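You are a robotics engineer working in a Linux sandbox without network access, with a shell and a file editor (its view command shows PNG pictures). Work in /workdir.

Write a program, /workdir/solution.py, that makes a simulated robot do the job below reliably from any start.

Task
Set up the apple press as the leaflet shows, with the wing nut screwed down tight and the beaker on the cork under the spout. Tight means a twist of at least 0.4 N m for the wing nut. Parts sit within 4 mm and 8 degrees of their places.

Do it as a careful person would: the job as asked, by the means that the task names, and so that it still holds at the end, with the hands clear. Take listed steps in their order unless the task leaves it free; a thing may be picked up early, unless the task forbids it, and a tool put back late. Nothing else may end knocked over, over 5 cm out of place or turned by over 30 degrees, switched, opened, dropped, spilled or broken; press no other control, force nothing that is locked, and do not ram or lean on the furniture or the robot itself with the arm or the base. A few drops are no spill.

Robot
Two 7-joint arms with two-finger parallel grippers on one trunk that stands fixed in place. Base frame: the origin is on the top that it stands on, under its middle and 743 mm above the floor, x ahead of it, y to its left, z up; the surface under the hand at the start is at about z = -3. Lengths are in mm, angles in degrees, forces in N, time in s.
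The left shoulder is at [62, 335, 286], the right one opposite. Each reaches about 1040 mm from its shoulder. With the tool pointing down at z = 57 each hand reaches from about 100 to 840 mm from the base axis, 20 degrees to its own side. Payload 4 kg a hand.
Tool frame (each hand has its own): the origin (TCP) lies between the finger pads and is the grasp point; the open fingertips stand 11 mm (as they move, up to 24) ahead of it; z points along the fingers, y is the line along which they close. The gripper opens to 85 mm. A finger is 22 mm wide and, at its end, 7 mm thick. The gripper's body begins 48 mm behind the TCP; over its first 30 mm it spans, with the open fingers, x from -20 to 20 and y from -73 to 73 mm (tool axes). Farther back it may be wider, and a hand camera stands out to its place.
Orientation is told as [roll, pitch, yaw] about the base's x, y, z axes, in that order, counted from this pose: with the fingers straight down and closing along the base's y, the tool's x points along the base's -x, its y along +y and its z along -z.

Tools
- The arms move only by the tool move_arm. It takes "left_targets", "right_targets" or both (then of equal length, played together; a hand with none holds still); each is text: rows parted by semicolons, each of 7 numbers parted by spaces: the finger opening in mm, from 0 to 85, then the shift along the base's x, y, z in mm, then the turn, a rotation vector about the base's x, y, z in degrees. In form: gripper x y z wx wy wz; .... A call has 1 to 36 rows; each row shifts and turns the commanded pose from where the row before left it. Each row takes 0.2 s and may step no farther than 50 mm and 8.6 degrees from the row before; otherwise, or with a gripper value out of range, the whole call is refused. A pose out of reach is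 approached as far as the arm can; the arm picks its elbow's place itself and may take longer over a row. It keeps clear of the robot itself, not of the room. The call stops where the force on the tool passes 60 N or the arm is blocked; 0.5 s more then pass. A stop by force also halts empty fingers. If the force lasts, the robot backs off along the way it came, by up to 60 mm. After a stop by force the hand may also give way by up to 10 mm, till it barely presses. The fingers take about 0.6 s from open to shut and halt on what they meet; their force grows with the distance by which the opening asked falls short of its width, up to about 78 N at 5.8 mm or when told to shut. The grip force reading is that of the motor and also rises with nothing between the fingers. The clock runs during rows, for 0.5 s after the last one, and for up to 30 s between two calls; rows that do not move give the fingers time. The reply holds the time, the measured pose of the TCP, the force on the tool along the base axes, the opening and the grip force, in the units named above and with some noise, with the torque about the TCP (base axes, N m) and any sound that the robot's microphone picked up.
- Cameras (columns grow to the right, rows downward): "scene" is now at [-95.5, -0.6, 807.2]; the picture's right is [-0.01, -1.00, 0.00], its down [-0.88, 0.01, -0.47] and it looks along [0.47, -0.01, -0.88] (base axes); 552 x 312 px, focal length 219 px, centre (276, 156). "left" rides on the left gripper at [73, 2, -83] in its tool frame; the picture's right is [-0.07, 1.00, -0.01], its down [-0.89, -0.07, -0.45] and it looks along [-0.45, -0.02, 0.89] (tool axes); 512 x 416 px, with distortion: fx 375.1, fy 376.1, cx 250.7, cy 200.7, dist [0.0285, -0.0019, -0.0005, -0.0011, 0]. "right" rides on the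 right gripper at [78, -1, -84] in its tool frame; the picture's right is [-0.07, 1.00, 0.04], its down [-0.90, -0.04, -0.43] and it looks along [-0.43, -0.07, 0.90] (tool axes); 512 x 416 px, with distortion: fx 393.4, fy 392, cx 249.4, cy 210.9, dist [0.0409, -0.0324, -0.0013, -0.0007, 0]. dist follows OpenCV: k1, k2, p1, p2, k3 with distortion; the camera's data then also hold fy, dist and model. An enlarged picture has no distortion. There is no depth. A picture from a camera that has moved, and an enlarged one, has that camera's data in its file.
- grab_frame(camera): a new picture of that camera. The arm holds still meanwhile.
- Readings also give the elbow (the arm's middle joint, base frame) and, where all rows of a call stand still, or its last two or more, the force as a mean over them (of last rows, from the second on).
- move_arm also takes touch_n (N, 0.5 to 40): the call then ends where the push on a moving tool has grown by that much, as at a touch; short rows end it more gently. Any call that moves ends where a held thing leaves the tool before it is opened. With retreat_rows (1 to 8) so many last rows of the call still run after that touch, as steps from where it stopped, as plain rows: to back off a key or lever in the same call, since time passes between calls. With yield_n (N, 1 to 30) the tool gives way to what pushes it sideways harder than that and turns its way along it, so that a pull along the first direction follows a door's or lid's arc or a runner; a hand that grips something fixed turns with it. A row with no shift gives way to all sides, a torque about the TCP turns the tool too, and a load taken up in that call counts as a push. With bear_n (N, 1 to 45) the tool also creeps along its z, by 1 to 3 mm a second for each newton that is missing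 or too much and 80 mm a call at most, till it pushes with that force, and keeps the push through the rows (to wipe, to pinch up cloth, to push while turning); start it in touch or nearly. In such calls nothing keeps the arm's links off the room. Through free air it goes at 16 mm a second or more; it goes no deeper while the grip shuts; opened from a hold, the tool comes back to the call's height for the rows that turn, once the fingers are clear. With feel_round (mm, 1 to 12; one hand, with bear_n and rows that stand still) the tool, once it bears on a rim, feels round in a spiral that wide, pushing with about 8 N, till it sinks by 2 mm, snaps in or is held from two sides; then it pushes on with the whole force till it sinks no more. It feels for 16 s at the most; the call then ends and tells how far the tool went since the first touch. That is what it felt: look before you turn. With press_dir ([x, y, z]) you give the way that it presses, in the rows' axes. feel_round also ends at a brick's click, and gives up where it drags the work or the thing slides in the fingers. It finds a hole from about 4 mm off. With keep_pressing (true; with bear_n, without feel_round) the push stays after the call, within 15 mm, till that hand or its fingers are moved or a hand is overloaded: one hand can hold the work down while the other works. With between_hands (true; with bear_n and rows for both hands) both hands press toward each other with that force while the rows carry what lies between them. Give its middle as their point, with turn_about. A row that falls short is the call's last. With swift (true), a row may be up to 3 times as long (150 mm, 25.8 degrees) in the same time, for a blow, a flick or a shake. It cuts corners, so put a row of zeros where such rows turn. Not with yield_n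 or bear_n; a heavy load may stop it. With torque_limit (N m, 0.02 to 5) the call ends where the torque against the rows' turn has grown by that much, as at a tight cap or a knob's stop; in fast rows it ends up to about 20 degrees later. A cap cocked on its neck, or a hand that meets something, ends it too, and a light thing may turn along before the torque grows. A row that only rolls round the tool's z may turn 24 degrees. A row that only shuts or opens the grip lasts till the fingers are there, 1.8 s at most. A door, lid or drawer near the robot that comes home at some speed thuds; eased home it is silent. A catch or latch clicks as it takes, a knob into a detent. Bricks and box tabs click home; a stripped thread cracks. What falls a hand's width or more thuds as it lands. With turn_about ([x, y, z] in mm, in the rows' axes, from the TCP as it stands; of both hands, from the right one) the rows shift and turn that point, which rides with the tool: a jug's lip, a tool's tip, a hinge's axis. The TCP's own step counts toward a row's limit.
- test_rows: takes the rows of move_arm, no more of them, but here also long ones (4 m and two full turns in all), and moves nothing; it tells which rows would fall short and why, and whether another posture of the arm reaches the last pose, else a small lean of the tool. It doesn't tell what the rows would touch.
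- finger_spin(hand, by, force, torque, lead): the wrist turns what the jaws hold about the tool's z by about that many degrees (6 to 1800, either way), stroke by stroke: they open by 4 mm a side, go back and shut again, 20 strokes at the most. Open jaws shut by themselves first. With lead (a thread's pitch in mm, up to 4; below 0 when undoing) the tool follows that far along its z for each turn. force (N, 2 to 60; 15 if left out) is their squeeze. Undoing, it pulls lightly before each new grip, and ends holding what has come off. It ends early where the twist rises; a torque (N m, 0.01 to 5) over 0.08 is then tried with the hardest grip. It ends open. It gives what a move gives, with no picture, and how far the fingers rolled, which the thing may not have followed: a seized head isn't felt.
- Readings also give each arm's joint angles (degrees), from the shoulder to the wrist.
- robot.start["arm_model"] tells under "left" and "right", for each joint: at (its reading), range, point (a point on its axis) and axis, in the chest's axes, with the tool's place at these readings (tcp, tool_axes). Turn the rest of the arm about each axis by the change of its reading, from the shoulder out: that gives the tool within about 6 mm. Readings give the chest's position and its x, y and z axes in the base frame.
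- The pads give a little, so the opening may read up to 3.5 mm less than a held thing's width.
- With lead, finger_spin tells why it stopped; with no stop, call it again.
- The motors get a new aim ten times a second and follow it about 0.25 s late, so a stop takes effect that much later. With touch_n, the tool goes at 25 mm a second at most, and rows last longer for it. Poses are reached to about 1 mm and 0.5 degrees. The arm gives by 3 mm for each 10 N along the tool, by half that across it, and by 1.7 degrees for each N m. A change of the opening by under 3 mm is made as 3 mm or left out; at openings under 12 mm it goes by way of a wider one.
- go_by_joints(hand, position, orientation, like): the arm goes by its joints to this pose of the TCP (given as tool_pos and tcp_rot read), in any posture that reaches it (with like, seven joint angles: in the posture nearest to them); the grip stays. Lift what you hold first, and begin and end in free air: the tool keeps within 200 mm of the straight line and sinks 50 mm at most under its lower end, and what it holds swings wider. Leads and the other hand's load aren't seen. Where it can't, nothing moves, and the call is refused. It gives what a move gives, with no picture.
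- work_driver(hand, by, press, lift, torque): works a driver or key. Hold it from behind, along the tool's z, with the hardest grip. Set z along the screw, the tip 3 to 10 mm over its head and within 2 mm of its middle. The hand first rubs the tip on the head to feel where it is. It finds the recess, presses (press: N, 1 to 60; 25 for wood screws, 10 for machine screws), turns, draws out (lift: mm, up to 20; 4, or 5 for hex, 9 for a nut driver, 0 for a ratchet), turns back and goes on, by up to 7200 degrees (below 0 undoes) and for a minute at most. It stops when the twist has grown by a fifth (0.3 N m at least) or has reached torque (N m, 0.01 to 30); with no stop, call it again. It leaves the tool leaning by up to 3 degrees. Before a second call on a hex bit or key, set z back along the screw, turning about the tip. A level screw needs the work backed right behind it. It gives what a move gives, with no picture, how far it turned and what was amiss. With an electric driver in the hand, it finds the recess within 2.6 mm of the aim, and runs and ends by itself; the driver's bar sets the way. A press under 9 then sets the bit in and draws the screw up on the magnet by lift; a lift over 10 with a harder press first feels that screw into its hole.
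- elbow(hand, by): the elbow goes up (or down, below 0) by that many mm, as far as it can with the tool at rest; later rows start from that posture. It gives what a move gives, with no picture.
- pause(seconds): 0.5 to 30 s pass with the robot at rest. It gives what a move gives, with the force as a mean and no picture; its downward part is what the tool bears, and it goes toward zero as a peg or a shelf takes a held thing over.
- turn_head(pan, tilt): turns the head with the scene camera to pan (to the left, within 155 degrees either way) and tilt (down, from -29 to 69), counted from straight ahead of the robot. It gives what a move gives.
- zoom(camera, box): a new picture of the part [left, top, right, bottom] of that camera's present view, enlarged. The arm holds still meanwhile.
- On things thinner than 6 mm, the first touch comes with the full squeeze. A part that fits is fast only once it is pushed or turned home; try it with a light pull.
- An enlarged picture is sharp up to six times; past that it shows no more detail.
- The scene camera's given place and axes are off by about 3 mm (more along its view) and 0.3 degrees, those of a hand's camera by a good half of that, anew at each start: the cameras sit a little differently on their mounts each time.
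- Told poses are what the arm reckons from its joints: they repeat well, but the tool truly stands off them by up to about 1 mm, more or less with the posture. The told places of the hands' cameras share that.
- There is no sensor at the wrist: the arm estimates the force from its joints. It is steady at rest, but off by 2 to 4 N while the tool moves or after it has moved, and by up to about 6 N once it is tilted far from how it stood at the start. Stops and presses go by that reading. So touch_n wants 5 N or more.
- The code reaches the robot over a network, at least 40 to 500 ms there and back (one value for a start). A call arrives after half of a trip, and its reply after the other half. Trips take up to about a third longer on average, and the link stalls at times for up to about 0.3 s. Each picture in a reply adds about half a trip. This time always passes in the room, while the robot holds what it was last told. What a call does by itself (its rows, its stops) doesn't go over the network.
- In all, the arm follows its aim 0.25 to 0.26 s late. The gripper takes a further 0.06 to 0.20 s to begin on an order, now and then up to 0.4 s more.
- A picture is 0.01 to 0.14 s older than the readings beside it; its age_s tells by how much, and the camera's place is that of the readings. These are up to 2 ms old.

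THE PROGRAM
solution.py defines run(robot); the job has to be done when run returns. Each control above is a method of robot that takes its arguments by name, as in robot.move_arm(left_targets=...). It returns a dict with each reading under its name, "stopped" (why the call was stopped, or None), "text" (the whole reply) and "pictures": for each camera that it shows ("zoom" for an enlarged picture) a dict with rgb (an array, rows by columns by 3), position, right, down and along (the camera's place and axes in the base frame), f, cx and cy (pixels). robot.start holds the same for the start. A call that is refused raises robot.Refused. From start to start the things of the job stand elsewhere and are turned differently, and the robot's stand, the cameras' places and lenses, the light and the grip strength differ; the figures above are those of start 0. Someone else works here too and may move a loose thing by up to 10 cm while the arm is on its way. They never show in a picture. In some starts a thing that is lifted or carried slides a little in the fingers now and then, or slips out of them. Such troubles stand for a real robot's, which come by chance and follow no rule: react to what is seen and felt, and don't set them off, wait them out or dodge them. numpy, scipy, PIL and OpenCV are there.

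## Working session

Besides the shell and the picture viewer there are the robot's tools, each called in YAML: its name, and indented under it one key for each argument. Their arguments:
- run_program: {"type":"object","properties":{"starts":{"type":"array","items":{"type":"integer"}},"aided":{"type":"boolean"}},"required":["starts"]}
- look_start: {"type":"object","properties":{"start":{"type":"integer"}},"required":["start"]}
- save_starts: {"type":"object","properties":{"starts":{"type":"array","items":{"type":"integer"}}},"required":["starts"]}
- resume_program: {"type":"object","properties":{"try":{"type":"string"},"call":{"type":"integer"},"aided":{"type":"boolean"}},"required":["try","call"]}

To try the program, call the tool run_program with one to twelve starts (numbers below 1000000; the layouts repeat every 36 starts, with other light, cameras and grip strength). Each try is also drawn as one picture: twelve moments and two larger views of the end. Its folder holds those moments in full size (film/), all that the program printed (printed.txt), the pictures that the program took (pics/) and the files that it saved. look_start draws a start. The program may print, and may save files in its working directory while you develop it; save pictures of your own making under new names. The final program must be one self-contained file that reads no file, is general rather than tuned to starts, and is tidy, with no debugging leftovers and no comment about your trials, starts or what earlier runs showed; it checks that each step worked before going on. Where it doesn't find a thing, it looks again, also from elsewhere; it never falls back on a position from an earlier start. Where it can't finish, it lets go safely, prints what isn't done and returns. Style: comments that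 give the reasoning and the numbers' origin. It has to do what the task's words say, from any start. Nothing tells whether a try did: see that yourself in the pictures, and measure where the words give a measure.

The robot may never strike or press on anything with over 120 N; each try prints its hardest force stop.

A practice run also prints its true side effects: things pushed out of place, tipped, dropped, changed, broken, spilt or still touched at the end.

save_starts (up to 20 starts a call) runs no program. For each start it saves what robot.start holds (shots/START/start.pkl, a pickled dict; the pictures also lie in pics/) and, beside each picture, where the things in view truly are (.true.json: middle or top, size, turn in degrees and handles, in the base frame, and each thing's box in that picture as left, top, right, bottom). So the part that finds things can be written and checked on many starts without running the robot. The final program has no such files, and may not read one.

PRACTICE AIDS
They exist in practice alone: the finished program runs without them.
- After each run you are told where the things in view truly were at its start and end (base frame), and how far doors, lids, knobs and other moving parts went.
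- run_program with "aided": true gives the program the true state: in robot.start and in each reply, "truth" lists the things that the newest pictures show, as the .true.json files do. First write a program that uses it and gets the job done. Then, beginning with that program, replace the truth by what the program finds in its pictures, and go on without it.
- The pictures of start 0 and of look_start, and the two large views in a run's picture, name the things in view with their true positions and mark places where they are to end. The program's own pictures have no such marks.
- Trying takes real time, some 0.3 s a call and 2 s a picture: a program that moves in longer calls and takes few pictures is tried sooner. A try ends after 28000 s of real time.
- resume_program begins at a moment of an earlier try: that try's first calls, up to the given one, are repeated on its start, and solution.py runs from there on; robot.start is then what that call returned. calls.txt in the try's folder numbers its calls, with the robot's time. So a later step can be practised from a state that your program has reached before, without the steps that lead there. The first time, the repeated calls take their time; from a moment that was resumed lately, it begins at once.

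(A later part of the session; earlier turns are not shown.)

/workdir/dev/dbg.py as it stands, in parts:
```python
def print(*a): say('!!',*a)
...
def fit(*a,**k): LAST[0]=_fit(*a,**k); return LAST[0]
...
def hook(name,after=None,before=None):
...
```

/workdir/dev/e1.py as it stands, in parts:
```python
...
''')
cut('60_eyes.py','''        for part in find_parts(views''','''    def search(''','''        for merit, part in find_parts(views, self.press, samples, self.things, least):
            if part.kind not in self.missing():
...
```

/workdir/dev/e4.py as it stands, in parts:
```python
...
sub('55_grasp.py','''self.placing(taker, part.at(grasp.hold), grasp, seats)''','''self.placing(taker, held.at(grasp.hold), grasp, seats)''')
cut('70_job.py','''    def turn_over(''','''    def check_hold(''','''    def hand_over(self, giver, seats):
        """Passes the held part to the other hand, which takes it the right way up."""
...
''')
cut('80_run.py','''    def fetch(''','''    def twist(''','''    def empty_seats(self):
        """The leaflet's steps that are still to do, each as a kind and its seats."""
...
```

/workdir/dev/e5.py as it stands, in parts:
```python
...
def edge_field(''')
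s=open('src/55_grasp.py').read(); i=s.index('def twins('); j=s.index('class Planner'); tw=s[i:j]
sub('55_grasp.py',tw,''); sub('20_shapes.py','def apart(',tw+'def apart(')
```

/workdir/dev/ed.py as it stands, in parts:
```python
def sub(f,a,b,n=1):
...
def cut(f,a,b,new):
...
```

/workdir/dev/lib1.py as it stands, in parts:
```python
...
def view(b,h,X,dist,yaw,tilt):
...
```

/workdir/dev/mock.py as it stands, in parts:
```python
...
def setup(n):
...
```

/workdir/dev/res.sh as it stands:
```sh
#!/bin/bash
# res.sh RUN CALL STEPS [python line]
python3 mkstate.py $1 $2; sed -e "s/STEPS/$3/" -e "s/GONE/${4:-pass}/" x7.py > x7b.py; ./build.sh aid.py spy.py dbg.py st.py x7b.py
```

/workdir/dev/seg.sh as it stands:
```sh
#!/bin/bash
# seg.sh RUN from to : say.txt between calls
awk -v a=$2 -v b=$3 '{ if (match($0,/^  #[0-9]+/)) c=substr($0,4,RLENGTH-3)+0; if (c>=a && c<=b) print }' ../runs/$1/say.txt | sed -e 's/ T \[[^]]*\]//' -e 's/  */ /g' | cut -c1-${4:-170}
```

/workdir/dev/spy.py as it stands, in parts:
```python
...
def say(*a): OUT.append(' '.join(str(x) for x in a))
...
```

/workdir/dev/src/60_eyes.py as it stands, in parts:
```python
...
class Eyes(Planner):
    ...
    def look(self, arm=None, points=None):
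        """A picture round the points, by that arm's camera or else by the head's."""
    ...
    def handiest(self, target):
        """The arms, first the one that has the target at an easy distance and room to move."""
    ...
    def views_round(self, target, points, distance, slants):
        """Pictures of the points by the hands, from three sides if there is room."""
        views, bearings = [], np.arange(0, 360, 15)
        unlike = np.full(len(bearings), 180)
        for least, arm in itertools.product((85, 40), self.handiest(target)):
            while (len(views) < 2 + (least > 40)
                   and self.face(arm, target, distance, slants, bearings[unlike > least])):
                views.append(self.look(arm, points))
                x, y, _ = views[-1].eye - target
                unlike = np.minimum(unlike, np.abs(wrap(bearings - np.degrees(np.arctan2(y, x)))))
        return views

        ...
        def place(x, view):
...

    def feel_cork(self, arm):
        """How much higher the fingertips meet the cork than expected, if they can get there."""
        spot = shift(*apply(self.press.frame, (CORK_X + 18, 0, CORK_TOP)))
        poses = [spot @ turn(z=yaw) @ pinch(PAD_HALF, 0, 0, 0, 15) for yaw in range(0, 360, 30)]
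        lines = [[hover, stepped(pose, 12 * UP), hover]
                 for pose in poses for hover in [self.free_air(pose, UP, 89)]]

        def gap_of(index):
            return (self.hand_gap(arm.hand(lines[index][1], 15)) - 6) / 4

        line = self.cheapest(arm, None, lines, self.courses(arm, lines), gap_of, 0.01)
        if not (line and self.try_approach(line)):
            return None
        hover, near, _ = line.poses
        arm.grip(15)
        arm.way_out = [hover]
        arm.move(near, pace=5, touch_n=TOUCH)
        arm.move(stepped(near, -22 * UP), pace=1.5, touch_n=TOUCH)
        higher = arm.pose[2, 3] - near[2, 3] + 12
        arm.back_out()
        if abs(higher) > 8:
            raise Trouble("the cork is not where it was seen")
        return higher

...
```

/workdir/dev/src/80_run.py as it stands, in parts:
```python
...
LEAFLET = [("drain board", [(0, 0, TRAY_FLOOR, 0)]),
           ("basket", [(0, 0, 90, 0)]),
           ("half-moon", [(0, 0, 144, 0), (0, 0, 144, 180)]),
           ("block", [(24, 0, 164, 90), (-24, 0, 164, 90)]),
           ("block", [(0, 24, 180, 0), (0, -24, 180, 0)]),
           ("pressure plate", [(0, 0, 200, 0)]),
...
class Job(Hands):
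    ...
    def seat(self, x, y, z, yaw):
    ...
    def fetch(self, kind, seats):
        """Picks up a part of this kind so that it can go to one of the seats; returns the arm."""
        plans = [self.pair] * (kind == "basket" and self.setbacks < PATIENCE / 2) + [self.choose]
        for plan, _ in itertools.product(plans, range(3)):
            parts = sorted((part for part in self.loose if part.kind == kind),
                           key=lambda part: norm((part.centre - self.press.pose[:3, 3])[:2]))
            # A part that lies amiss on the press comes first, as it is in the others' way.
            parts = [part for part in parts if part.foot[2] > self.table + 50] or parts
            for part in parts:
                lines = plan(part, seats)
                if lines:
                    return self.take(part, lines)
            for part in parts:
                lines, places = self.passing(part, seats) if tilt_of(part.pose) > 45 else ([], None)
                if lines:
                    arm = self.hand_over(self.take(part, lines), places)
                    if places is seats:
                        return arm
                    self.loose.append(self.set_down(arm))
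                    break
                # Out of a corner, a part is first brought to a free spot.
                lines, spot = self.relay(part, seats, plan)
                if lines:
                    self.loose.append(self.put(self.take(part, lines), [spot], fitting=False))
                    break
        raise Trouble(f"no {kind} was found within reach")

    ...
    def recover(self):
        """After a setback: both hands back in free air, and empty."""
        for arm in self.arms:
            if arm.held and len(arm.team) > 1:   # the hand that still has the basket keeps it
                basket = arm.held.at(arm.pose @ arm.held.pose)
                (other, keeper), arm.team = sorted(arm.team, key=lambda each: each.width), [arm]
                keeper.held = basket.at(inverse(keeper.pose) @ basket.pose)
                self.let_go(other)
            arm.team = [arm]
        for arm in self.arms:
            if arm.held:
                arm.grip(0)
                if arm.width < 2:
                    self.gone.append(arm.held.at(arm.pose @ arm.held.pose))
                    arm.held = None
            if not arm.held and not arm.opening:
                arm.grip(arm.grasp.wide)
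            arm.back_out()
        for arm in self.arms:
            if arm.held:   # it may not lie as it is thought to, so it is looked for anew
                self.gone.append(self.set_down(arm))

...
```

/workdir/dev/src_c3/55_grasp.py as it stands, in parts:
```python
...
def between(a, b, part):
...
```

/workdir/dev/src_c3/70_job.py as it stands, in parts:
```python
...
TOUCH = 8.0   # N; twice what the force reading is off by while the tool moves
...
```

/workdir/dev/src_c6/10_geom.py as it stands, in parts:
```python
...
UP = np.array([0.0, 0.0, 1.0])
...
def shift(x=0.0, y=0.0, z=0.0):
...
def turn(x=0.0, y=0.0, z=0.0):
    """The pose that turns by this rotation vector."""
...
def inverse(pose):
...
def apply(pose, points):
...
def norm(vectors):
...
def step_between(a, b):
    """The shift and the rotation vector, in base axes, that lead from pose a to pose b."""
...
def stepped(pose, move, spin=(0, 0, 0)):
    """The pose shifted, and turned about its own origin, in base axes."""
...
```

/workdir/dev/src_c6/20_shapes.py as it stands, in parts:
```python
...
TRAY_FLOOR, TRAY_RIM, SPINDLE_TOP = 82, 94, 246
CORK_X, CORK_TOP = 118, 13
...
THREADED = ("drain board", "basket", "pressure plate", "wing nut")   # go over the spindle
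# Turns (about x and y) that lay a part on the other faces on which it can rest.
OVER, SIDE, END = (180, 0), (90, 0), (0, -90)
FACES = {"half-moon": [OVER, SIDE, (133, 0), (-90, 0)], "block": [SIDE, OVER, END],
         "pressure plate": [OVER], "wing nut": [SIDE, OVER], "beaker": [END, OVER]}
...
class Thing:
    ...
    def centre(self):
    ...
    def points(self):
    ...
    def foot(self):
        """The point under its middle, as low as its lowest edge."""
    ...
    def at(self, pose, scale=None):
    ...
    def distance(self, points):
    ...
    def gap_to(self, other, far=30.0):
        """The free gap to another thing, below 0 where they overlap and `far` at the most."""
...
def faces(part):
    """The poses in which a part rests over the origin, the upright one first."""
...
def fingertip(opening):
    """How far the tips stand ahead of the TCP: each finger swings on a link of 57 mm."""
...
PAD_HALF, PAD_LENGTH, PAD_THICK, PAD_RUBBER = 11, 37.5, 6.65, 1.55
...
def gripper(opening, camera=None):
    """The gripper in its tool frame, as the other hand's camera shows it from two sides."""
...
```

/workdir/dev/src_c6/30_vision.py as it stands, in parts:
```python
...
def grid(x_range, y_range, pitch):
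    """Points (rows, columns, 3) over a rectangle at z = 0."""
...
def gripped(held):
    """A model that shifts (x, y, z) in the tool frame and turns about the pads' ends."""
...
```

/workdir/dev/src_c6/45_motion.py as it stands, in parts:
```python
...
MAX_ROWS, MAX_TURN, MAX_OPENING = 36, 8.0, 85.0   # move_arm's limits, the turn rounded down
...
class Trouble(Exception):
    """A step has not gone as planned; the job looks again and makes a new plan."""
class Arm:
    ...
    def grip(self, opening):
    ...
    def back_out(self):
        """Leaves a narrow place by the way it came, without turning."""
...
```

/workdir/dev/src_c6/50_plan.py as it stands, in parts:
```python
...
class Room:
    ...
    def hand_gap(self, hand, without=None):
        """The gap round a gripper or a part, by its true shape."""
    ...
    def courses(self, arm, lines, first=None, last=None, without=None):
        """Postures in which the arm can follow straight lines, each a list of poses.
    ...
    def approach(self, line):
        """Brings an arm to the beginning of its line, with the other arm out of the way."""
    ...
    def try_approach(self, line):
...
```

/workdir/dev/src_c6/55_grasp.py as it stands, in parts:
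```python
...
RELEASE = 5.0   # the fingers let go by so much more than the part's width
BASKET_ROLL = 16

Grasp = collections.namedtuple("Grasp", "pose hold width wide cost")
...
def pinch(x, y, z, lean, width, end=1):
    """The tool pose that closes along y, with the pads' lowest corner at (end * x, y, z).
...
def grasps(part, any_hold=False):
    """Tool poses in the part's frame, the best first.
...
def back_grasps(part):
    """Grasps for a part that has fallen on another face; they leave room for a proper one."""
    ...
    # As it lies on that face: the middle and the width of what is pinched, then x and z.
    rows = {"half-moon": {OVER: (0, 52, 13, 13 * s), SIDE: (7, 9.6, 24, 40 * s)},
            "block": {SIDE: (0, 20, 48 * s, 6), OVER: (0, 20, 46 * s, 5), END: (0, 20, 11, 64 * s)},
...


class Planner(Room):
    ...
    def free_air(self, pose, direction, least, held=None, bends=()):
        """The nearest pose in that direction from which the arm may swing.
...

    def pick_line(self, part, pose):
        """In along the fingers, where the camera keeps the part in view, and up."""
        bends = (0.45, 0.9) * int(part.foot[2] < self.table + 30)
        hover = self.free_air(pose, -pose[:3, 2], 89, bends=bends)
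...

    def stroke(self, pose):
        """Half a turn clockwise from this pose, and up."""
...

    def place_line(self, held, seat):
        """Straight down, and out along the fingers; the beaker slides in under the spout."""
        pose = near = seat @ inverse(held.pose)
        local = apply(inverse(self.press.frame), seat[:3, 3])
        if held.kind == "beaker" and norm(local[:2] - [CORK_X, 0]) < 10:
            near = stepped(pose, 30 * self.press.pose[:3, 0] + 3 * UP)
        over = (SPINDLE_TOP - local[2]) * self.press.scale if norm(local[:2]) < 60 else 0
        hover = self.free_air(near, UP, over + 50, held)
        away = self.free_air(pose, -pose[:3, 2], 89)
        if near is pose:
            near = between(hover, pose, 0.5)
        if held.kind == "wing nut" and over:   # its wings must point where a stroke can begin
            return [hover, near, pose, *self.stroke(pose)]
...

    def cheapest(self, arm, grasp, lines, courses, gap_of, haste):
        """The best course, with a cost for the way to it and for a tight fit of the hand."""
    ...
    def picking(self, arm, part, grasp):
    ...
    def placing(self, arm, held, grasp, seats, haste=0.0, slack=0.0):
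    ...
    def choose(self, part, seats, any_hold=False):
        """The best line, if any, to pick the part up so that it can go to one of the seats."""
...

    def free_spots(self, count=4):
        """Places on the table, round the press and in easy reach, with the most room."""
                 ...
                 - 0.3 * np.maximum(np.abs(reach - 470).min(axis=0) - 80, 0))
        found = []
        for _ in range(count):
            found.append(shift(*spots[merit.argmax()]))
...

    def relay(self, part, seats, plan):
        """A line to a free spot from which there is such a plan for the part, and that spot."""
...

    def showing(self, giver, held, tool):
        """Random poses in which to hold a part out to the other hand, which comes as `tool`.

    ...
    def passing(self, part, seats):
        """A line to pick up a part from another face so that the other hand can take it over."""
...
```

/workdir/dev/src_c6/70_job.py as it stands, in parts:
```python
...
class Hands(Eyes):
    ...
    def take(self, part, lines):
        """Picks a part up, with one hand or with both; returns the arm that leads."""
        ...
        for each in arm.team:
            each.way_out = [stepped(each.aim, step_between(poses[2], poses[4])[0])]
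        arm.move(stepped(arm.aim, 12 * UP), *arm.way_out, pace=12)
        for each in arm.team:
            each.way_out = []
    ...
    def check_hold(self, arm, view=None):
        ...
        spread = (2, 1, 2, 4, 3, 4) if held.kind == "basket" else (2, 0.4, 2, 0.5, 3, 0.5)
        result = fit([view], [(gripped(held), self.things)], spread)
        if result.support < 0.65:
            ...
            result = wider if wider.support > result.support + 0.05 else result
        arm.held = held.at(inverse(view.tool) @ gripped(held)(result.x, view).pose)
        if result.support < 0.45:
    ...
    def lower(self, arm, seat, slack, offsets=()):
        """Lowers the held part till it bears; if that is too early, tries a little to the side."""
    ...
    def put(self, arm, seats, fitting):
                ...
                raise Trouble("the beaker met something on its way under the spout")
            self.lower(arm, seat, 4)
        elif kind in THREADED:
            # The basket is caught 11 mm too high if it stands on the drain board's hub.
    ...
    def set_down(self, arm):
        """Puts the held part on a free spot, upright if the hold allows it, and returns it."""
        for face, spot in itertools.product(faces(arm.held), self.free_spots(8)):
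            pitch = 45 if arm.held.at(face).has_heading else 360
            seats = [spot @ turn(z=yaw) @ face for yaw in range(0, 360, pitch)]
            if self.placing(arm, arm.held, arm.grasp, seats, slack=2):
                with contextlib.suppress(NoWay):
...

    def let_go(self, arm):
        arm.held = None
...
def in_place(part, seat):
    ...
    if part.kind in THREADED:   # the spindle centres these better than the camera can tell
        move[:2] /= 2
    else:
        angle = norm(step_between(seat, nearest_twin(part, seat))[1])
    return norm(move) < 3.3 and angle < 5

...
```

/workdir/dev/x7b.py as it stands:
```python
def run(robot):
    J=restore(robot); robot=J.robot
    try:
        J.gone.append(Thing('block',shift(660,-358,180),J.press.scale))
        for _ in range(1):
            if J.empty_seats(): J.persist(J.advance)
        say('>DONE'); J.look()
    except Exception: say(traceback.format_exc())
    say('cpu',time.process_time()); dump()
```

```bash
cd /workdir/dev; cat > e2.py <<'E'
from ed import *
# hold
cut('70_job.py','''        result = fit([view], [(gripped(held), self.things)], spread)''','''        arm.held = held.at(inverse(view.tool)''','''        models, wide = [(gripped(held), self.things)], 3 * np.array(spread)
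        result = fit([view], models, spread)
        slid = fit([view], models, wide, spread, fit([view], models, wide).x)
        result = slid if slid.support > result.support + 0.03 else result
''')
sub('70_job.py','''            self.lower(arm, seat, 4)
        elif kind in THREADED:''','''            self.lower(arm, seat, 7)
        elif kind in THREADED:''')
sub('70_job.py','''            each.way_out = [stepped(each.aim, step_between(poses[2], poses[4])[0])]
        arm.move(stepped(arm.aim, 12 * UP), *arm.way_out, pace=12)
''','''            each.way_out = [stepped(each.aim, (pose - poses[2])[:3, 3]) for pose in poses[3:5]]
        rise = min((poses[3] - poses[2])[2, 3], 12)
        arm.move(stepped(arm.aim, rise * UP), *arm.way_out, pace=12)
''')
sub('70_job.py','''        move[:2] /= 2
    else:''','''        move[:2] /= 2
    elif part.kind == "beaker":   # its place is less sure, so far from the spindle
        move[:2] *= 1.4
    else:''')
sub('80_run.py','''                keeper.held = basket.at(inverse(keeper.pose) @ basket.pose)
''','''                keeper.held = basket.at(inverse(keeper.pose) @ basket.pose)
                keeper.way_out = [pose @ inverse(arm.aim) @ keeper.aim for pose in arm.way_out]
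''')
cut('55_grasp.py','''    def pick_line(''','''    def stroke(''','''    def slide_out(self, part):
        """The shift, if any, that takes a part out from under the tray or the spout."""
        outward = (part.centre - self.press.pose[:3, 3]) * [1, 1, 0]
        for length in range(0, 130, 10) if part.centre[2] < self.table + 60 else ():
            move = length * outward / norm(outward) + 3 * UP * (length > 0)
            if all(part.at(stepped(part.pose, move + z * UP)).gap_to(self.press) > 10
                   for z in range(25, 86, 15)):
                return move
        return np.zeros(3)

    def pick_line(self, part, pose):
        """In along the fingers, where the camera keeps the part in view, and up."""
        bends = (0.45, 0.9) * int(part.foot[2] < self.table + 30)
        hover, out = self.free_air(pose, -pose[:3, 2], 89, bends=bends), self.slide_out(part)
        lifted = self.free_air(stepped(pose, out), UP, 70, part.at(inverse(pose) @ part.pose), bends)
        return [hover, between(hover, pose, 0.5), pose,
                stepped(pose, out) if out.any() else between(pose, lifted, 0.5), lifted]

''')
sub('55_grasp.py','''        pose = near = seat @ inverse(held.pose)
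        local = apply(inverse(self.press.frame), seat[:3, 3])
        if held.kind == "beaker" and norm(local[:2] - [CORK_X, 0]) < 10:
            near = stepped(pose, 30 * self.press.pose[:3, 0] + 3 * UP)
        over = (SPINDLE_TOP - local[2]) * self.press.scale if norm(local[:2]) < 60 else 0
        hover = self.free_air(near, UP, over + 50, held)
        away = self.free_air(pose, -pose[:3, 2], 89)
        if near is pose:
            near = between(hover, pose, 0.5)
''','''        pose, out = seat @ inverse(held.pose), self.slide_out(held.at(seat))
        local = apply(inverse(self.press.frame), seat[:3, 3])
        over = (SPINDLE_TOP - local[2]) * self.press.scale if norm(local[:2]) < 60 else 0
        hover = self.free_air(stepped(pose, out), UP, over + 50, held)
        near = stepped(pose, out) if out.any() else between(hover, pose, 0.5)
        away = self.free_air(pose, -pose[:3, 2], 89)
''')
sub('55_grasp.py','''"half-moon": {OVER: (0, 52, 13, 13 * s), SIDE: (7, 9.6, 24, 40 * s)},''','''"half-moon": {OVER: (0, 52, 13, 13 * s), SIDE: (7, 9.6, 24, 40 * s),
                          BACK: (-7, 9.6, 36, 41 * s)},''')
sub('20_shapes.py','OVER, SIDE, END = (180, 0), (90, 0), (0, -90)','OVER, SIDE, BACK, END = (180, 0), (90, 0), (-90, 0), (0, -90)')
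sub('20_shapes.py','(133, 0), (-90, 0)]','(133, 0), BACK]')
cut('55_grasp.py','''    def free_spots(''','''        found = []
        for _ in range(count):''','''    def ease(self, spots, without=None):
        """How much room there is at these places on the table, and how easy they are to reach."""
        room = np.min([thing.distance(spots + 15 * UP)
                       for thing in self.things if thing is not without], axis=0)
        reach = np.array([norm(spots - arm.chain.foot) for arm in self.arms])
        return (np.minimum(np.minimum(room, reach.min(axis=0) - 100), 150)
                - 0.3 * np.maximum(np.abs(reach - 470).min(axis=0) - 80, 0)
                - 3 * np.maximum(reach.min(axis=0) - 750, 0))

    def free_spots(self, count=4):
        """The easiest places on the table round the press."""
        spots = apply(self.press.pose, grid((-420, 421), (-240, 241), 20).reshape(-1, 3))
        merit = self.ease(spots)
''')
sub('55_grasp.py','''        merit = self.ease(spots)
        found = []
''','''        merit, found = self.ease(spots), []
''')
sub('55_grasp.py','''    def showing(''','''    def resting_places(self, held):
        """For each face, the upright one first, and each free spot: the poses to put a part in."""
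        for face, spot in itertools.product(faces(held), self.free_spots(8)):
            hand = face @ inverse(held.pose)
            if gripper(MAX_OPENING / 2).at(hand @ shift(z=-10)).foot[2] > 0:
                pitch = 45 if held.at(face).has_heading else 360
                yield [spot @ turn(z=yaw) @ face for yaw in range(0, 360, pitch)]

    def salvaging(self, part):
        """A line to pick a part up by any hold, so long as it can be put down on some face."""
        holds = sorted(grasps(part, any_hold=True) + back_grasps(part),
                       key=lambda hold: (part.pose @ hold.pose)[2, 2] + self.random.random())
        for hold, arm in itertools.product(holds, self.arms):
            pick, held = self.picking(arm, part, hold), part.at(hold.hold)
            if pick and any(self.placing(arm, held, hold, poses)
                            for poses in self.resting_places(held)):
                return pick
        return None

    def touching(self, arm, spot, leans, move=0, part=None):
        """A line that brings the fingertips down on a spot, along by `move`, and up."""
        poses = [shift(*spot) @ turn(z=yaw) @ pinch(PAD_HALF * (not lean), 0, 0, lean, AJAR)
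                 for yaw in range(0, 360, 30) for lean in leans]
        lines = [[self.free_air(pose, UP, 89, bends=BENDS), stepped(pose, 12 * UP), end,
                  self.free_air(end, UP, 89, bends=BENDS)]
                 for pose in poses for end in [stepped(pose, move + 12 * UP)]]

        def gap_of(index):
            hover, near, end, _ = lines[index]
            return (min(self.hand_gap(arm.hand(pose, AJAR), part)
                        for pose in (between(hover, near, 0.5), near, end)) - 6) / 4

        return self.cheapest(arm, None, lines, self.courses(arm, lines, without=part), gap_of, 0.01)

    def dragging(self, part):
        """A line on which the fingertips, pressed on a part, draw it toward an easier place."""
        def gap(move):
            return self.hand_gap(part.at(stepped(part.pose, move + 2 * UP)), part)

        moves = np.array([70 * turn(z=yaw)[:3, 0] for yaw in range(0, 360, 20)])
        merit = self.ease(part.foot + moves, part) + self.random.normal(0, 5, len(moves))
        free = [move for move in moves[np.argsort(-merit)]
                if min(gap(move * k / 8) for k in range(1, 9)) > min(gap(0), 2) - 1]
        top = np.r_[part.centre[:2], part.points[:, 2].max()]
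        for move, arm in itertools.product(free[:4], self.arms):
            line = self.touching(arm, top, (0, 30, -30, -60), move, part)
            if line:
                return line
        return None

    def showing(''')
sub('55_grasp.py','bends = (0.45, 0.9) * int(','bends = BENDS * int(')
sub('55_grasp.py','''BASKET_ROLL = 16
''','''AJAR = 6.0      # the opening with which the fingertips feel or drag something
BASKET_ROLL = 16
BENDS = (0.45, 0.9)   # slopes of a way up that has to pass a post or the leaflet
''')
cut('60_eyes.py','''    def feel_cork(''','''        if abs(higher) > 8''','''    def touch(self, line, depth):
        """Follows a line of touching() down, to `depth` under its spot at the most."""
        arm, (hover, near, *_) = line.arm, line.poses
        arm.grip(AJAR)
        arm.way_out = [hover]
        if arm.move(near, pace=5, touch_n=TOUCH):
            raise Trouble("the fingers met something on their way down")
        arm.move(stepped(near, -(12 + depth) * UP), pace=1.5, touch_n=TOUCH)
        return arm.pose[2, 3] - near[2, 3] + 12

    def feel_cork(self, arm):
        """How much higher the fingertips meet the cork than expected, if they can get there."""
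        line = self.touching(arm, apply(self.press.frame, (CORK_X + 18, 0, CORK_TOP)), [0])
        if not (line and self.try_approach(line)):
            return None
        higher = self.touch(line, 10)
        arm.back_out()
''')
cut('70_job.py','''        for face, spot in itertools.product(faces(arm.held)''','''            if self.placing(arm, arm.held, arm.grasp, seats, slack=2)''','''        for seats in self.resting_places(arm.held):
''')
sub('70_job.py','''    def let_go(''','''    def drag(self, part, line):
        """Draws a part over the table under the fingertips, which grip it better than wood does."""
        arm, (_, near, end, away) = line.arm, line.poses
        self.approach(line)
        self.touch(line, near[2, 3] - 12 - fingertip(AJAR) - part.foot[2])
        self.loose.remove(part)
        self.gone.append(part.at(end @ inverse(near) @ part.pose))
        arm.move(end @ inverse(near) @ arm.aim, pace=4, bear_n=TOUCH, press_dir=[0, 0, -1])
        arm.way_out = [stepped(arm.aim, 12 * UP), away]
        arm.back_out()

    def dislodge(self, part):
        """The last resort for a part that no proper hold reaches; tells whether it was moved."""
        line = self.salvaging(part)
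        if line:
            self.gone.append(self.set_down(self.take(part, [line])))
        elif part.foot[2] < self.table + 30:
            line = self.dragging(part)
            if line:
                self.drag(part, line)
        return bool(line)

    def let_go(''')
sub('80_run.py','''        raise Trouble(f"no {kind} was found within reach")''','''        if any(self.dislodge(part) for part in parts if part in self.loose):
            raise Trouble(f"the {kind} had to be moved out of a corner")
        raise Trouble(f"no {kind} was found within reach")''')
E
python3 e2.py; sed -i 's/self.touch(line, near\[2, 3\] - 12 - fingertip(AJAR) - part.foot\[2\])/self.touch(line, np.ptp(part.points[:, 2]) - 3)/' src/70_job.py; cat mock.py t14.py x7.py mkstate.py; grep "^@" ../runs/034_start119/say.txt | sed -n '9,16p'
```

```text
from lib import *
class Mock:
    def __init__(s,st): s.start=st
def setq(arm,q):
    P=arm.chain.forward(q)[0][0]; r=arm.readings; h=arm.side
    r[h+'_joint angles']=q; r[h+'_tool_pos']=P[:3,3]; r[h+'_tcp_rot']=Rotation.from_matrix((P@DOWN)[:3,:3]).as_euler('xyz',degrees=True); arm.aim=P
N=[0,0]
def swing(arm,q): N[0]+=1; N[1]+=np.abs(q-arm.posture).max(); setq(arm,q)
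Arm.swing=swing
def setup(n):
    st=shot(n); T=truth(n); s,table=scale_table(T); rd=dict(st); arms=[Arm(Mock(st),rd,h) for h in ('left','right')]
    P,s,lf=pickle.load(open('presses.pkl','rb'))[n]; press=Thing('press',P,s)
    if n==31: lf=pickle.load(open('presses.pkl','rb'))[1003][2]
    R=Planner(arms); R.press=press; R.leaflet=Thing('leaflet',lf[0],lf[1],[EASEL]); R.loose=[from_truth(t,s,table) for t in T if t['name'] in KIND]
    return R,arms,press,s
from mock import *
CASES=[('block',1),('block',2),('block',3),('half-moon',1),('half-moon',2),('half-moon',3),('pressure plate',1),('wing nut',1),('wing nut',2),('beaker',1),('beaker',2)]
if os.environ.get('C'): CASES=[CASES[int(k)] for k in os.environ['C'].split()]
def one(n,kind,f):
    R,arms,press,s=setup(n); SL=seat_list(press); rg=np.random.default_rng(n*100+f)
    for k,seats in SL:
        if k==kind: break
        for se in seats:
            c=[p for p in R.loose if p.kind==k]
            if c: R.loose.remove(c[0])
            R.fitted.append(Thing(k,se,s))
    c=[p for p in R.loose if p.kind==kind]
    if not c: return '-'
    p=c[rg.integers(len(c))]; R.loose.remove(p); base=p.foot
    for _ in range(50):
        q=p.at(shift(*(base+[*rg.normal(0,35,2),0]))@turn(z=rg.uniform(0,360))@faces(p)[f])
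        if min(q.gap_to(t) for t in R.things)>1: break
    R.loose.append(q); t0=time.time(); msg=''
    try:
        L=R.choose(q,seats)
        if L:
            pick=L[0]; R.approach(pick); setq(pick.arm,pick.postures[-1]); arm=pick.arm; g=pick.grasp; arm.held=q.at(g.hold); msg='direct'
        else:
            L=R.passing(q,seats)
            if not L: return 'NONE(%d picks)%.0fs'%(sum(bool(R.picking(a,q,h)) for h in back_grasps(q) for a in arms),time.time()-t0)
            pick,gv,tk=L; msg='a'; R.approach(pick); setq(pick.arm,pick.postures[-1]); pick.arm.held=q.at(pick.grasp.hold)
            msg='b'; R.approach(gv); msg='c'; R.travel(tk.arm,tk.postures[0]); setq(tk.arm,tk.postures[-1]); setq(gv.arm,gv.postures[-1]); gv.arm.held=None
            gap=tk.arm.hand(tk.poses[1],tk.grasp.wide).gap_to(gv.arm.hand(gv.poses[1],gv.grasp.width))
            arm=tk.arm; g=tk.grasp; arm.held=q.at(g.hold); msg='g%.0f,c%.0f,z%.0f'%(gap,gv.cost+tk.cost,gv.poses[1][2,3])
        l=R.placing(arm,arm.held,g,seats,0.004)
        if not l: msg+=',spot'
        else: R.approach(l)
    except NoWay as e: msg+=' NOWAY'
    return msg+' %.0fs'%(time.time()-t0)
if __name__=='__main__':
  for n in map(int,sys.argv[1:]): print(n,' | '.join('%s%d %s'%(k[:2],f,one(n,k,f)) for k,f in CASES),flush=True)
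def run(robot):
    J=restore(robot); robot=J.robot
    try:
        GONE
        for _ in range(STEPS):
            if J.empty_seats(): J.persist(J.advance)
        say('>DONE'); J.look()
    except Exception: say(traceback.format_exc())
    say('cpu',time.process_time()); dump()
# usage: mkstate.py RUN CALL -> st.py
import sys,pickle,base64,numpy as np
L=pickle.load(open(f'../runs/{sys.argv[1]}/log.pkl','rb')); S=L['state'][int(sys.argv[2])]
def plain(x):
    if isinstance(x,np.ndarray): return 'np.array(%r)'%x.tolist()
    if isinstance(x,(list,tuple)): return '['+','.join(map(plain,x))+']'
    if isinstance(x,dict): return '{'+','.join('%r:%s'%(k,plain(v)) for k,v in x.items())+'}'
    return repr(float(x)) if isinstance(x,np.floating) else repr(x)
open('st.py','w').write('STATE='+plain(S)+'''
def restore(robot):
    robot=resumed(Spy(robot)); J=Job(robot); S=STATE; T=lambda t:t and Thing(*t)
    if robot.truth: TS[:]=[S['press'][2],0]
    J.press=T(S['press']); J.leaflet=S['leaflet'] and Thing(*S['leaflet'],[EASEL]); J.loose=[T(t) for t in S['loose']]; J.head_error=S['head']; J.gone=[T(t) for t in S.get('gone',[])]; J.tight=S.get('tight',False)
    for t,s in S['fitted']: J.fitted.append(T(t)); J.fitted[-1].seat=min((J.seat(*p) for k,pl in LEAFLET if k==t[0] for p in pl),key=lambda q:norm(T(t).at(q).centre-T(t).centre))
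    for a,e,(h,g,aim,o) in zip(J.arms,S['err'],S['held']): a.camera_error=e; a.held=T(h); a.grasp=g and Grasp(*g); a.aim=aim; a.opening=o
    return J
''')
@ 270 ==== block
@ 292 ==== block
@ 299 == recheck
@ 307 ==== block
@ 348 == recheck
@ 356 ==== block
@ 399 == recheck
@ 406 ==== block
```

```bash
cd /workdir/dev; export OMP_NUM_THREADS=1 OPENBLAS_NUM_THREADS=1; cat > t24.py <<'E'
from mock import *
def trial(n,kind,f,at=None,seed=0):
    R,arms,press,s=setup(n); rg=np.random.default_rng(seed); p=[p for p in R.loose if p.kind==kind][0]; R.loose.remove(p)
    seats=[press.pose@shift(*np.multiply(q[:3],s))@turn(z=q[3]) for q in dict(LEAFLET)[kind]]
    R.loose=[t for t in R.loose if t.kind not in('basket','drain board') and (at is None or norm(t.centre[:2]-at[:2])>80)]
    for _ in range(3000):
        if at is not None: q=p.at(shift(at[0],at[1],R.table)@turn(z=at[2])@faces(p)[f]); break
        q=p.at(press.pose@shift(*rg.uniform((-450,-300),(450,300)))@turn(z=rg.uniform(0,360))@faces(p)[f])
        g=[q.gap_to(t) for t in R.things]
        if 1<min(g)<12 and R.hand_gap(q)>-12: break
    R.loose.append(q); t0=time.time(); out='NONE'
    for name,fn in (('direct',lambda:R.choose(q,seats)),('pass',lambda:f and R.passing(q,seats)[0]),('relay',lambda:R.relay(q,seats,R.choose)[0]),('salvage',lambda:R.salvaging(q)),('drag',lambda:R.dragging(q))):
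        r=fn()
        if r: out=name+(str((r.poses[2]-r.poses[1])[:2,3].round()) if name=='drag' else ''); break
    near=min([t for t in R.things if t is not q],key=lambda t:q.gap_to(t)).kind
    print(n,kind[:5],f,q.centre[:2].round(),near[:5],out,'%.0fs'%(time.time()-t0),end=' | ',flush=True)
if __name__=='__main__':
  a=int(sys.argv[1])
  if a==0: trial(11,'block',0,(975,-23,94)); trial(27,'half-moon',1,(111,-45,30))
  rg=np.random.default_rng(a)
  for i in range(14):
    kind=rg.choice(['half-moon']*2+['block']*3+['pressure plate','wing nut','beaker']); trial(int(rg.integers(30)),str(kind),int(rg.integers(len(FACES[kind])+1)),seed=i+100*a)
E
timeout 560 python3 t24.py 0 > o0.txt 2>&1 & timeout 560 python3 t24.py 1 > o1.txt 2>&1; wait; cat o0.txt; echo; cat o1.txt
```

```text
11 block 0 [975. -23.] trunk relay 17s | 27 half- 1 [111. -45.] trunk pass 1s | 19 wing  1 [506. 294.] press pass 1s | 9 block 0 [ 220. -235.] half- direct 0s | 0 half- 0 [ 46. 244.] foot direct 1s | 19 wing  2 [ 265. -540.] block pass 1s | 18 block 3 [381. 283.] half- direct 1s | 18 press 1 [ 486. -449.] leafl pass 5s | 28 block 1 [  38. -256.] foot pass 1s | 20 wing  0 [494. -84.] leafl relay 1s | 25 block 2 [ 478. -148.] leafl pass 1s | 22 half- 3 [ 145. -228.] beake pass 1s | 5 wing  0 [  84. -399.] foot relay 1s | 0 wing  1 [345. 260.] block pass 1s | 8 half- 2 [ 379. -201.] beake pass 1s | 12 block 0 [ 353. -482.] press direct 0s | 
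15 block 3 [ 350. -465.] block pass 3s | 1 beake 0 [ 428. -275.] block direct 1s | 28 wing  0 [359. 116.] press direct 0s | 26 block 1 [ 75. 214.] half- drag[-54. -45.] 12s | 24 block 1 [468. 459.] half- pass 1s | 19 block 2 [ 654. -207.] leafl pass 1s | 0 half- 4 [456. -12.] beake pass 1s | 25 wing  1 [ 128. -229.] block drag[ 66. -24.] 10s | 9 wing  1 [ 418. -167.] beake pass 1s | 3 wing  0 [ 641. -294.] leafl direct 0s | 13 half- 4 [403.  95.] press pass 1s | 11 half- 2 [ 95. -66.] trunk pass 1s | 6 beake 1 [425. 174.] block direct 1s | 0 block 3 [ 554. -189.] leafl pass 1s | 
```

```bash
cd /workdir/dev; cat >> dbg.py <<'E'
hook('dislodge',lambda J,r,p:say('>dislodge',p.kind,p.centre,r))
E
./seg.sh 034_start119 307 348 150 | grep -vE " go |pic" | cut -c1-220; ./res.sh 034_start119 307 1
```

```text
>examine block [477.9 -35.4 185.3] 80 [0.0] []
>examine block [924.2 32.3 -0.8] 120 [] []
>examine block [972.9 -22.9 -0.8] 28 [] []
>examine block [951.1 -22.9 -0.8] 28 [] []
>examine block [514. -10.4 12.7] 150 [] []
>search ['block'] [('pr', 235, -61), ('wi', 714, 58), ('be', 728, -65)]
!! Trying again, as no block was found within reach.
@ 348 == recheck
```

resume_program:
  try: "034_start119"
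  call: 307
  aided: true

```text
start 119: the program ran to its end; ended at 3788 s after 713 calls; force stops 0; side effects: none; picture: runs/035_start119/film.png
truly, at the start (base frame, mm): drain board middle [340.0, 266.0, 10.0], turned -109.0 degrees; press basket middle [415.0, -216.0, 35.0], turned -128.0 degrees; half-moon plate middle [76.0, 144.0, 11.0], turned -95.0 degrees; half-moon plate middle [140.0, -9.0, 11.0], turned 72.0 degrees; notched block middle [766.0, -214.0, 9.0], turned -19.0 degrees; notched block middle [608.0, -144.0, 9.0], turned -51.0 degrees; notched block middle [924.0, 32.0, 9.0], turned 95.0 degrees; notched block middle [586.0, 149.0, 9.0], turned 87.0 degrees; pressure plate middle [234.0, -61.0, 9.0], turned 9.0 degrees; enamel beaker middle [727.0, -67.0, 25.0], turned -36.0 degrees; wing nut middle [714.0, 57.0, 11.0], turned 133.0 degrees
truly, at the end (base frame, mm): drain board middle [476.0, -11.0, 95.0], turned -10.0 degrees; press basket middle [477.0, -10.0, 128.0], turned -130.0 degrees; half-moon plate middle [477.0, 18.0, 160.0], turned -1.0 degrees; half-moon plate middle [477.0, -38.0, 160.0], turned 179.0 degrees; notched block middle [480.0, 15.0, 195.0], turned 0.0 degrees; notched block middle [503.0, -9.0, 179.0], turned -90.0 degrees; notched block middle [975.0, -23.0, 9.0], turned 94.0 degrees; notched block middle [453.0, -11.0, 179.0], turned 90.0 degrees; pressure plate middle [234.0, -61.0, 9.0], turned 9.0 degrees; enamel beaker middle [727.0, -67.0, 25.0], turned -36.0 degrees; wing nut middle [714.0, 57.0, 11.0], turned 133.0 degrees; press leaflet middle [777.0, 337.0, 128.0], turned -1.0 degrees
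```

```bash
cd /workdir/dev; python3 - <<'E'
from ed import *
cut('60_eyes.py','''        for least, arm in itertools.product((85, 40)''','''                views.append(self.look(arm, points))''','''        # Failing that, two will do: from sides less far apart, and then from farther away.
        wishes = (3, 85, distance, slants), (2, 40, distance, slants), (2, 25, 450, (45, 60))
        for (count, least, *stand), arm in itertools.product(wishes, self.handiest(target)):
            while len(views) < count and self.face(arm, target, *stand, bearings[unlike > least]):
''')
E
./res.sh 034_start119 307 1 "globals().update(PATIENCE=4)"
```

```text
(no output)
```

resume_program:
  try: "034_start119"
  call: 307
  aided: true

```text
start 119: the program ran to its end; ended at 1101 s after 90 calls; force stops 0; side effects: none; picture: runs/036_start119/film.png
truly, at the start (base frame, mm): drain board middle [340.0, 266.0, 10.0], turned -109.0 degrees; press basket middle [415.0, -216.0, 35.0], turned -128.0 degrees; half-moon plate middle [76.0, 144.0, 11.0], turned -95.0 degrees; half-moon plate middle [140.0, -9.0, 11.0], turned 72.0 degrees; notched block middle [766.0, -214.0, 9.0], turned -19.0 degrees; notched block middle [608.0, -144.0, 9.0], turned -51.0 degrees; notched block middle [924.0, 32.0, 9.0], turned 95.0 degrees; notched block middle [586.0, 149.0, 9.0], turned 87.0 degrees; pressure plate middle [234.0, -61.0, 9.0], turned 9.0 degrees; enamel beaker middle [727.0, -67.0, 25.0], turned -36.0 degrees; wing nut middle [714.0, 57.0, 11.0], turned 133.0 degrees
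truly, at the end (base frame, mm): drain board middle [476.0, -11.0, 95.0], turned -10.0 degrees; press basket middle [477.0, -10.0, 128.0], turned -130.0 degrees; half-moon plate middle [477.0, 18.0, 160.0], turned -1.0 degrees; half-moon plate middle [477.0, -38.0, 160.0], turned 179.0 degrees; notched block middle [480.0, 15.0, 195.0], turned 0.0 degrees; notched block middle [503.0, -9.0, 179.0], turned -90.0 degrees; notched block middle [478.0, -36.0, 195.0], turned -179.0 degrees; notched block middle [454.0, -11.0, 179.0], turned 91.0 degrees; pressure plate middle [234.0, -61.0, 9.0], turned 9.0 degrees; enamel beaker middle [727.0, -67.0, 25.0], turned -36.0 degrees; wing nut middle [714.0, 57.0, 11.0], turned 133.0 degrees
```

```bash
cd /workdir/dev; grep -vE " go |pic" ../runs/036_start119/say.txt | sed 's/  */ /g; s/T \[[^]]*\]//' | cut -c1-170 | head -60
```

```text
@ 3 ==== block
>examine block [477.9 -35.4 185.3] 80 [0.0] []
>examine block [924.2 32.3 -0.8] 120 [0.64] [(array([976.6, -23.3, 10.6]), 'err [ 1.6 -0.3 1.6] yaw 0 tilt 0/4')]
>search [] [('pr', 235, -61), ('wi', 714, 58), ('be', 728, -65), ('bl', 976, -23)]
>take block [976.6 -23.3 10.6] left g6.0 c10.0 w20.7 lean 58
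 #21 t904 mo l [841.3 77.3 116.5] F [ 0.1 -2.8 -0.8]  w 84.8 0.1 
>locate x [-1.9 0.5 -0.2 -0.3] sup 0.76 sh 1.00 err [-0.3 0.2 1.4] yaw 0 tilt 0/4
 #23 t912 mo l [951.3 -5.3 33.6] F [-2.5 -2.6 -1.6]  w 84.8 0.1 
>locate x [ 0. 0. -0. 0.1] sup 0.75 sh 1.00 err [-0.3 0.2 1.4] yaw -0 tilt 0/4
 #25 t914 mo l [952.3 -5.5 28.8] F [-2.7 -1.7 -0.5]  w 84.8 0.1 
 #26 t916 mo l [951.8 -5.3 28.7] F [-3.1 -1.1 -2.3]  w 24.4 0.1 
 #27 t918 mo l [951.8 -5.3 28.9] F [-2.7 -1.1 -2. ]  w 21.2 77.0 
 #28 t921 mo l [951.7 -5.3 133.4] F [-1.2 -2.2 -0.8]  w 21.2 76.5 
!! Trying again, as the block has shifted in the fingers.
 #30 t923 mo l [951.7 -5.1 133.4] F [-0.9 -2.5 -1. ]  w 21.2 76.7 
>hold x [ 5.5 -0.2 5.9 -1.3 -0.9 0.9] sup 0.57 sh 0.81 err [-18.9 19.2 0.1] yaw 1 tilt 0/3
>hold x [-4.1 -0.6 -6.2 1.6 -4.9 -1. ] sup 0.55 sh 0.79 err [ 1. -36.1 -1. ] yaw -0 tilt 2/5
>hold x [-2.8 -0. -5.1 0.3 -1.4 -0.2] sup 0.72 sh 0.51 err [ 1.3 -42.2 -0.7] yaw -0 tilt 2/6
 REFUSED go_by_joints it found no way there; nothing moved [-81.8 -37.9 -56.1 116.1 -31.8 30.4 1.5]
>hold x [ 0.5 0.6 -1.4 1. 1.4 -0.6] sup 0.68 sh 0.69 err [ 0.4 41.8 -4.2] yaw -0 tilt 5/1
 #45 t969 mo l [ 297.2 -236.7 134.7] F [-1.3 -1. 0. ]  w 20.8 76.6 
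 #46 t977 mo l [ 297.5 -237.4 31.5] F [-3.3 -2.1 -1.7]  w 20.8 77.0 
 #47 t979 mo l [ 297.9 -237.6 28. ] F [-2.3 -2.3 3.4]  w 20.8 75.9 
>short -1.4
 #48 t980 mo l [ 297.9 -237.4 27.8] F [-1.9 -2.6 -1.3]  w 26.4 0.0 
 #49 t985 mo l [291.9 -63.3 113.8] F [-3.8 0.1 0.7]  w 26.4 0.0 
@ 49 == recheck
>inspect [2. 1.1 0.4] err [-0.3 0.4 1. ] yaw 0 tilt 0/0 | seat err [-2.3 -0.8 0.6] yaw 0 tilt 0/0
>recheck 7
@ 56 ==== block
>examine block [ 299.5 -290.2 -0.8] 28 [0.7] [(array([ 298.4, -290.6, 9.6]), 'err [0.4 0.4 0.6] yaw 0 tilt 0/0')]
>search [] [('pr', 235, -61), ('wi', 714, 58), ('be', 728, -65), ('bl', 298, -290)]
>take block [ 298.4 -290.6 9.6] left g0.0 c2.5 w20.7 lean 8
 #70 t1065 mo l [ 298.3 -252.9 120.2] F [-2.4 -1.1 0. ]  w 43.2 0.1 
>locate x [ 0.5 -1. -0.4 0.2] sup 0.89 sh 1.00 err [ 0.9 -0.6 0.2] yaw 0 tilt 0/0
 #72 t1070 mo l [ 299. -265.7 35.7] F [-3.3 1.9 -0.8]  w 43.2 0.1 
>locate x [ 0.1 0. -0.4 0. ] sup 0.93 sh 1.00 err [ 0.8 -0.4 -0.6] yaw 0 tilt 0/0
 #74 t1072 mo l [ 299.3 -265.9 29.5] F [-1.8 1.3 -2. ]  w 43.2 0.0 
 #75 t1074 mo l [ 299.3 -266. 29.7] F [-2.1 1. -1.9]  w 25.2 0.1 
 #76 t1076 mo l [ 299.3 -266. 29.8] F [-2.1 1.1 -1.9]  w 20.8 77.4 
 #77 t1079 mo l [ 298.5 -265.5 135.2] F [-1.6 0.6 0.2]  w 20.8 77.3 
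>hold x [ 0.3 -0.6 -0.2 -0.1 0.4 0.4] sup 0.94 sh 0.90 err [ 0.1 0.7 -0.1] yaw 0 tilt 0/0
>hold x [ 0.8 -0. -0.4 -0. -2.5 0.1] sup 0.90 sh 0.87 err [ 0.1 1. -0.8] yaw 0 tilt 0/2
 #81 t1086 mo l [450.9 -35.6 337.2] F [-2. 1.6 -0.6]  w 20.8 76.7 
 #82 t1091 mo l [451. -35.4 227.8] F [-1.6 0.9 -0.2]  w 20.8 76.8 
>hold x [-0.3 0. -0.4 0.1 1.9 -0.1] sup 0.90 sh 0.91 err [ 0.7 0.2 -0.1] yaw -1 tilt 2/1
>lineup [-0.6 0. ] x [ 1.7 0.5 -0.1 1. ] sup 0.62 sh 0.15
 #84 t1094 mo l [452.4 -36.6 216.2] F [-3.4 0.7 4.5]  w 20.8 77.1 
>short 0.1
 #85 t1095 mo l [452.6 -36.7 216.2] F [-3. 0.6 4.5]  w 20.8 76.2 
 #86 t1097 mo l [452.5 -36.6 216.3] F [-2.4 -1.1 -2.5]  w 26.4 0.0 
 #87 t1100 mo l [438.8 -35.8 301.5] F [-1.6 -0.5 0.2]  w 26.4 0.1 
>inspect [ 1.1 -0.9 -0.2] err [ 1. -0.2 0.4] yaw -0 tilt 0/0 | seat err [-0.1 0.6 0.6] yaw -1 tilt 0/0
>DONE
cpu 81.220669199
```

```bash
cd /workdir/dev; ./res.sh 034_start119 307 1 "globals().update(PATIENCE=2); J.relay=lambda *a:([],None); J.salvaging=lambda p:None"
```

```text
(no output)
```

resume_program:
  try: "034_start119"
  call: 307
  aided: true

```text
start 119: the program ran to its end; ended at 1024 s after 51 calls; force stops 0; side effects: none; picture: runs/037_start119/film.png
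truly, at the start (base frame, mm): drain board middle [340.0, 266.0, 10.0], turned -109.0 degrees; press basket middle [415.0, -216.0, 35.0], turned -128.0 degrees; half-moon plate middle [76.0, 144.0, 11.0], turned -95.0 degrees; half-moon plate middle [140.0, -9.0, 11.0], turned 72.0 degrees; notched block middle [766.0, -214.0, 9.0], turned -19.0 degrees; notched block middle [608.0, -144.0, 9.0], turned -51.0 degrees; notched block middle [924.0, 32.0, 9.0], turned 95.0 degrees; notched block middle [586.0, 149.0, 9.0], turned 87.0 degrees; pressure plate middle [234.0, -61.0, 9.0], turned 9.0 degrees; enamel beaker middle [727.0, -67.0, 25.0], turned -36.0 degrees; wing nut middle [714.0, 57.0, 11.0], turned 133.0 degrees
truly, at the end (base frame, mm): drain board middle [476.0, -11.0, 95.0], turned -10.0 degrees; press basket middle [477.0, -10.0, 128.0], turned -130.0 degrees; half-moon plate middle [477.0, 18.0, 160.0], turned -1.0 degrees; half-moon plate middle [477.0, -38.0, 160.0], turned 179.0 degrees; notched block middle [480.0, 15.0, 195.0], turned 0.0 degrees; notched block middle [503.0, -9.0, 179.0], turned -90.0 degrees; notched block middle [855.0, -90.0, 9.0], turned 94.0 degrees; notched block middle [453.0, -11.0, 179.0], turned 90.0 degrees; pressure plate middle [234.0, -61.0, 9.0], turned 9.0 degrees; enamel beaker middle [727.0, -67.0, 25.0], turned -36.0 degrees; wing nut middle [714.0, 57.0, 11.0], turned 133.0 degrees; press leaflet middle [777.0, 337.0, 128.0], turned -1.0 degrees
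```

```bash
cd /workdir/dev; grep -vE " go |pic" ../runs/037_start119/say.txt | sed 's/  */ /g; s/T \[[^]]*\]//' | cut -c1-170 | head -60
```

```text
@ 3 ==== block
>examine block [477.9 -35.4 185.3] 80 [0.04] []
>examine block [924.2 32.3 -0.8] 120 [0.66] [(array([976.8, -23.2, 10.4]), 'err [ 1.8 -0.2 1.4] yaw -0 tilt 0/5')]
>search [] [('pr', 235, -61), ('wi', 714, 58), ('be', 728, -65), ('bl', 976, -23)]
 #21 t893 mo l [962.9 -15.3 133.4] F [-3. -3.4 0.1]  w 6.4 0.0 
 #22 t898 mo l [963. -15.1 55.4] F [-2.5 -1.5 -1.2]  w 6.4 0.1 
 #23 t902 mo l [963.2 -15.4 40.2] F [-2. -2.7 0.2]  w 6.4 0.0 stopped in row 17 (left hand): touch
 #24 t906 mo l [899.6 -41.6 40.5] F [ 0.1 -1.2 8.7]  w 6.4 0.0 
 #25 t909 mo l [897.5 -38.2 134.9] F [-1.7 -0.9 -0.8]  w 6.4 0.0 
>dislodge block [976.8 -23.2 10.4] True
!! Trying again, as the block had to be moved out of a corner.
@ 25 == recheck
>inspect [ 1.1 0.6 -1.1] err [-1.1 -0.1 -0.5] yaw 0 tilt 0/1 | seat err [-2.3 -0.8 0.6] yaw 0 tilt 0/0
>recheck 7
@ 33 ==== block
>examine block [907. -45.6 -0.8] 28 [0.68] [(array([909.8, -46.6, 9.6]), 'err [0.8 0.4 0.6] yaw -0 tilt 0/0')]
>search [] [('pr', 235, -61), ('wi', 714, 58), ('be', 728, -65), ('bl', 909, -46)]
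 #47 t1008 mo l [901.4 -32.7 131.9] F [-1.5 -1.1 -0.8]  w 6.4 0.0 
 #48 t1012 mo l [901.7 -32.9 53.9] F [-2.2 0. 0.6]  w 6.4 0.1 
 #49 t1016 mo l [902.4 -33.5 40.6] F [-2.2 -1.8 0.1]  w 6.4 0.3 stopped in row 17 (left hand): touch
 #50 t1021 mo l [850.2 -79.8 40.3] F [-0.7 -3.1 8.1]  w 6.4 0.1 
 #51 t1024 mo l [847.4 -78.3 134.1] F [-0.9 -0.8 -0.6]  w 6.4 0.0 
>dislodge block [909.8 -46.6 9.6] True
!! Trying again, as the block had to be moved out of a corner.
Traceback (most recent call last):
 File "solution.py", line 2733, in run
 if J.empty_seats(): J.persist(J.advance)
 ~~~~~~~~~^^^^^^^^^^^
 File "solution.py", line 2578, in persist
 raise Trouble("a step failed too often")
<run_path>.Trouble: a step failed too often

cpu 73.219174528
```

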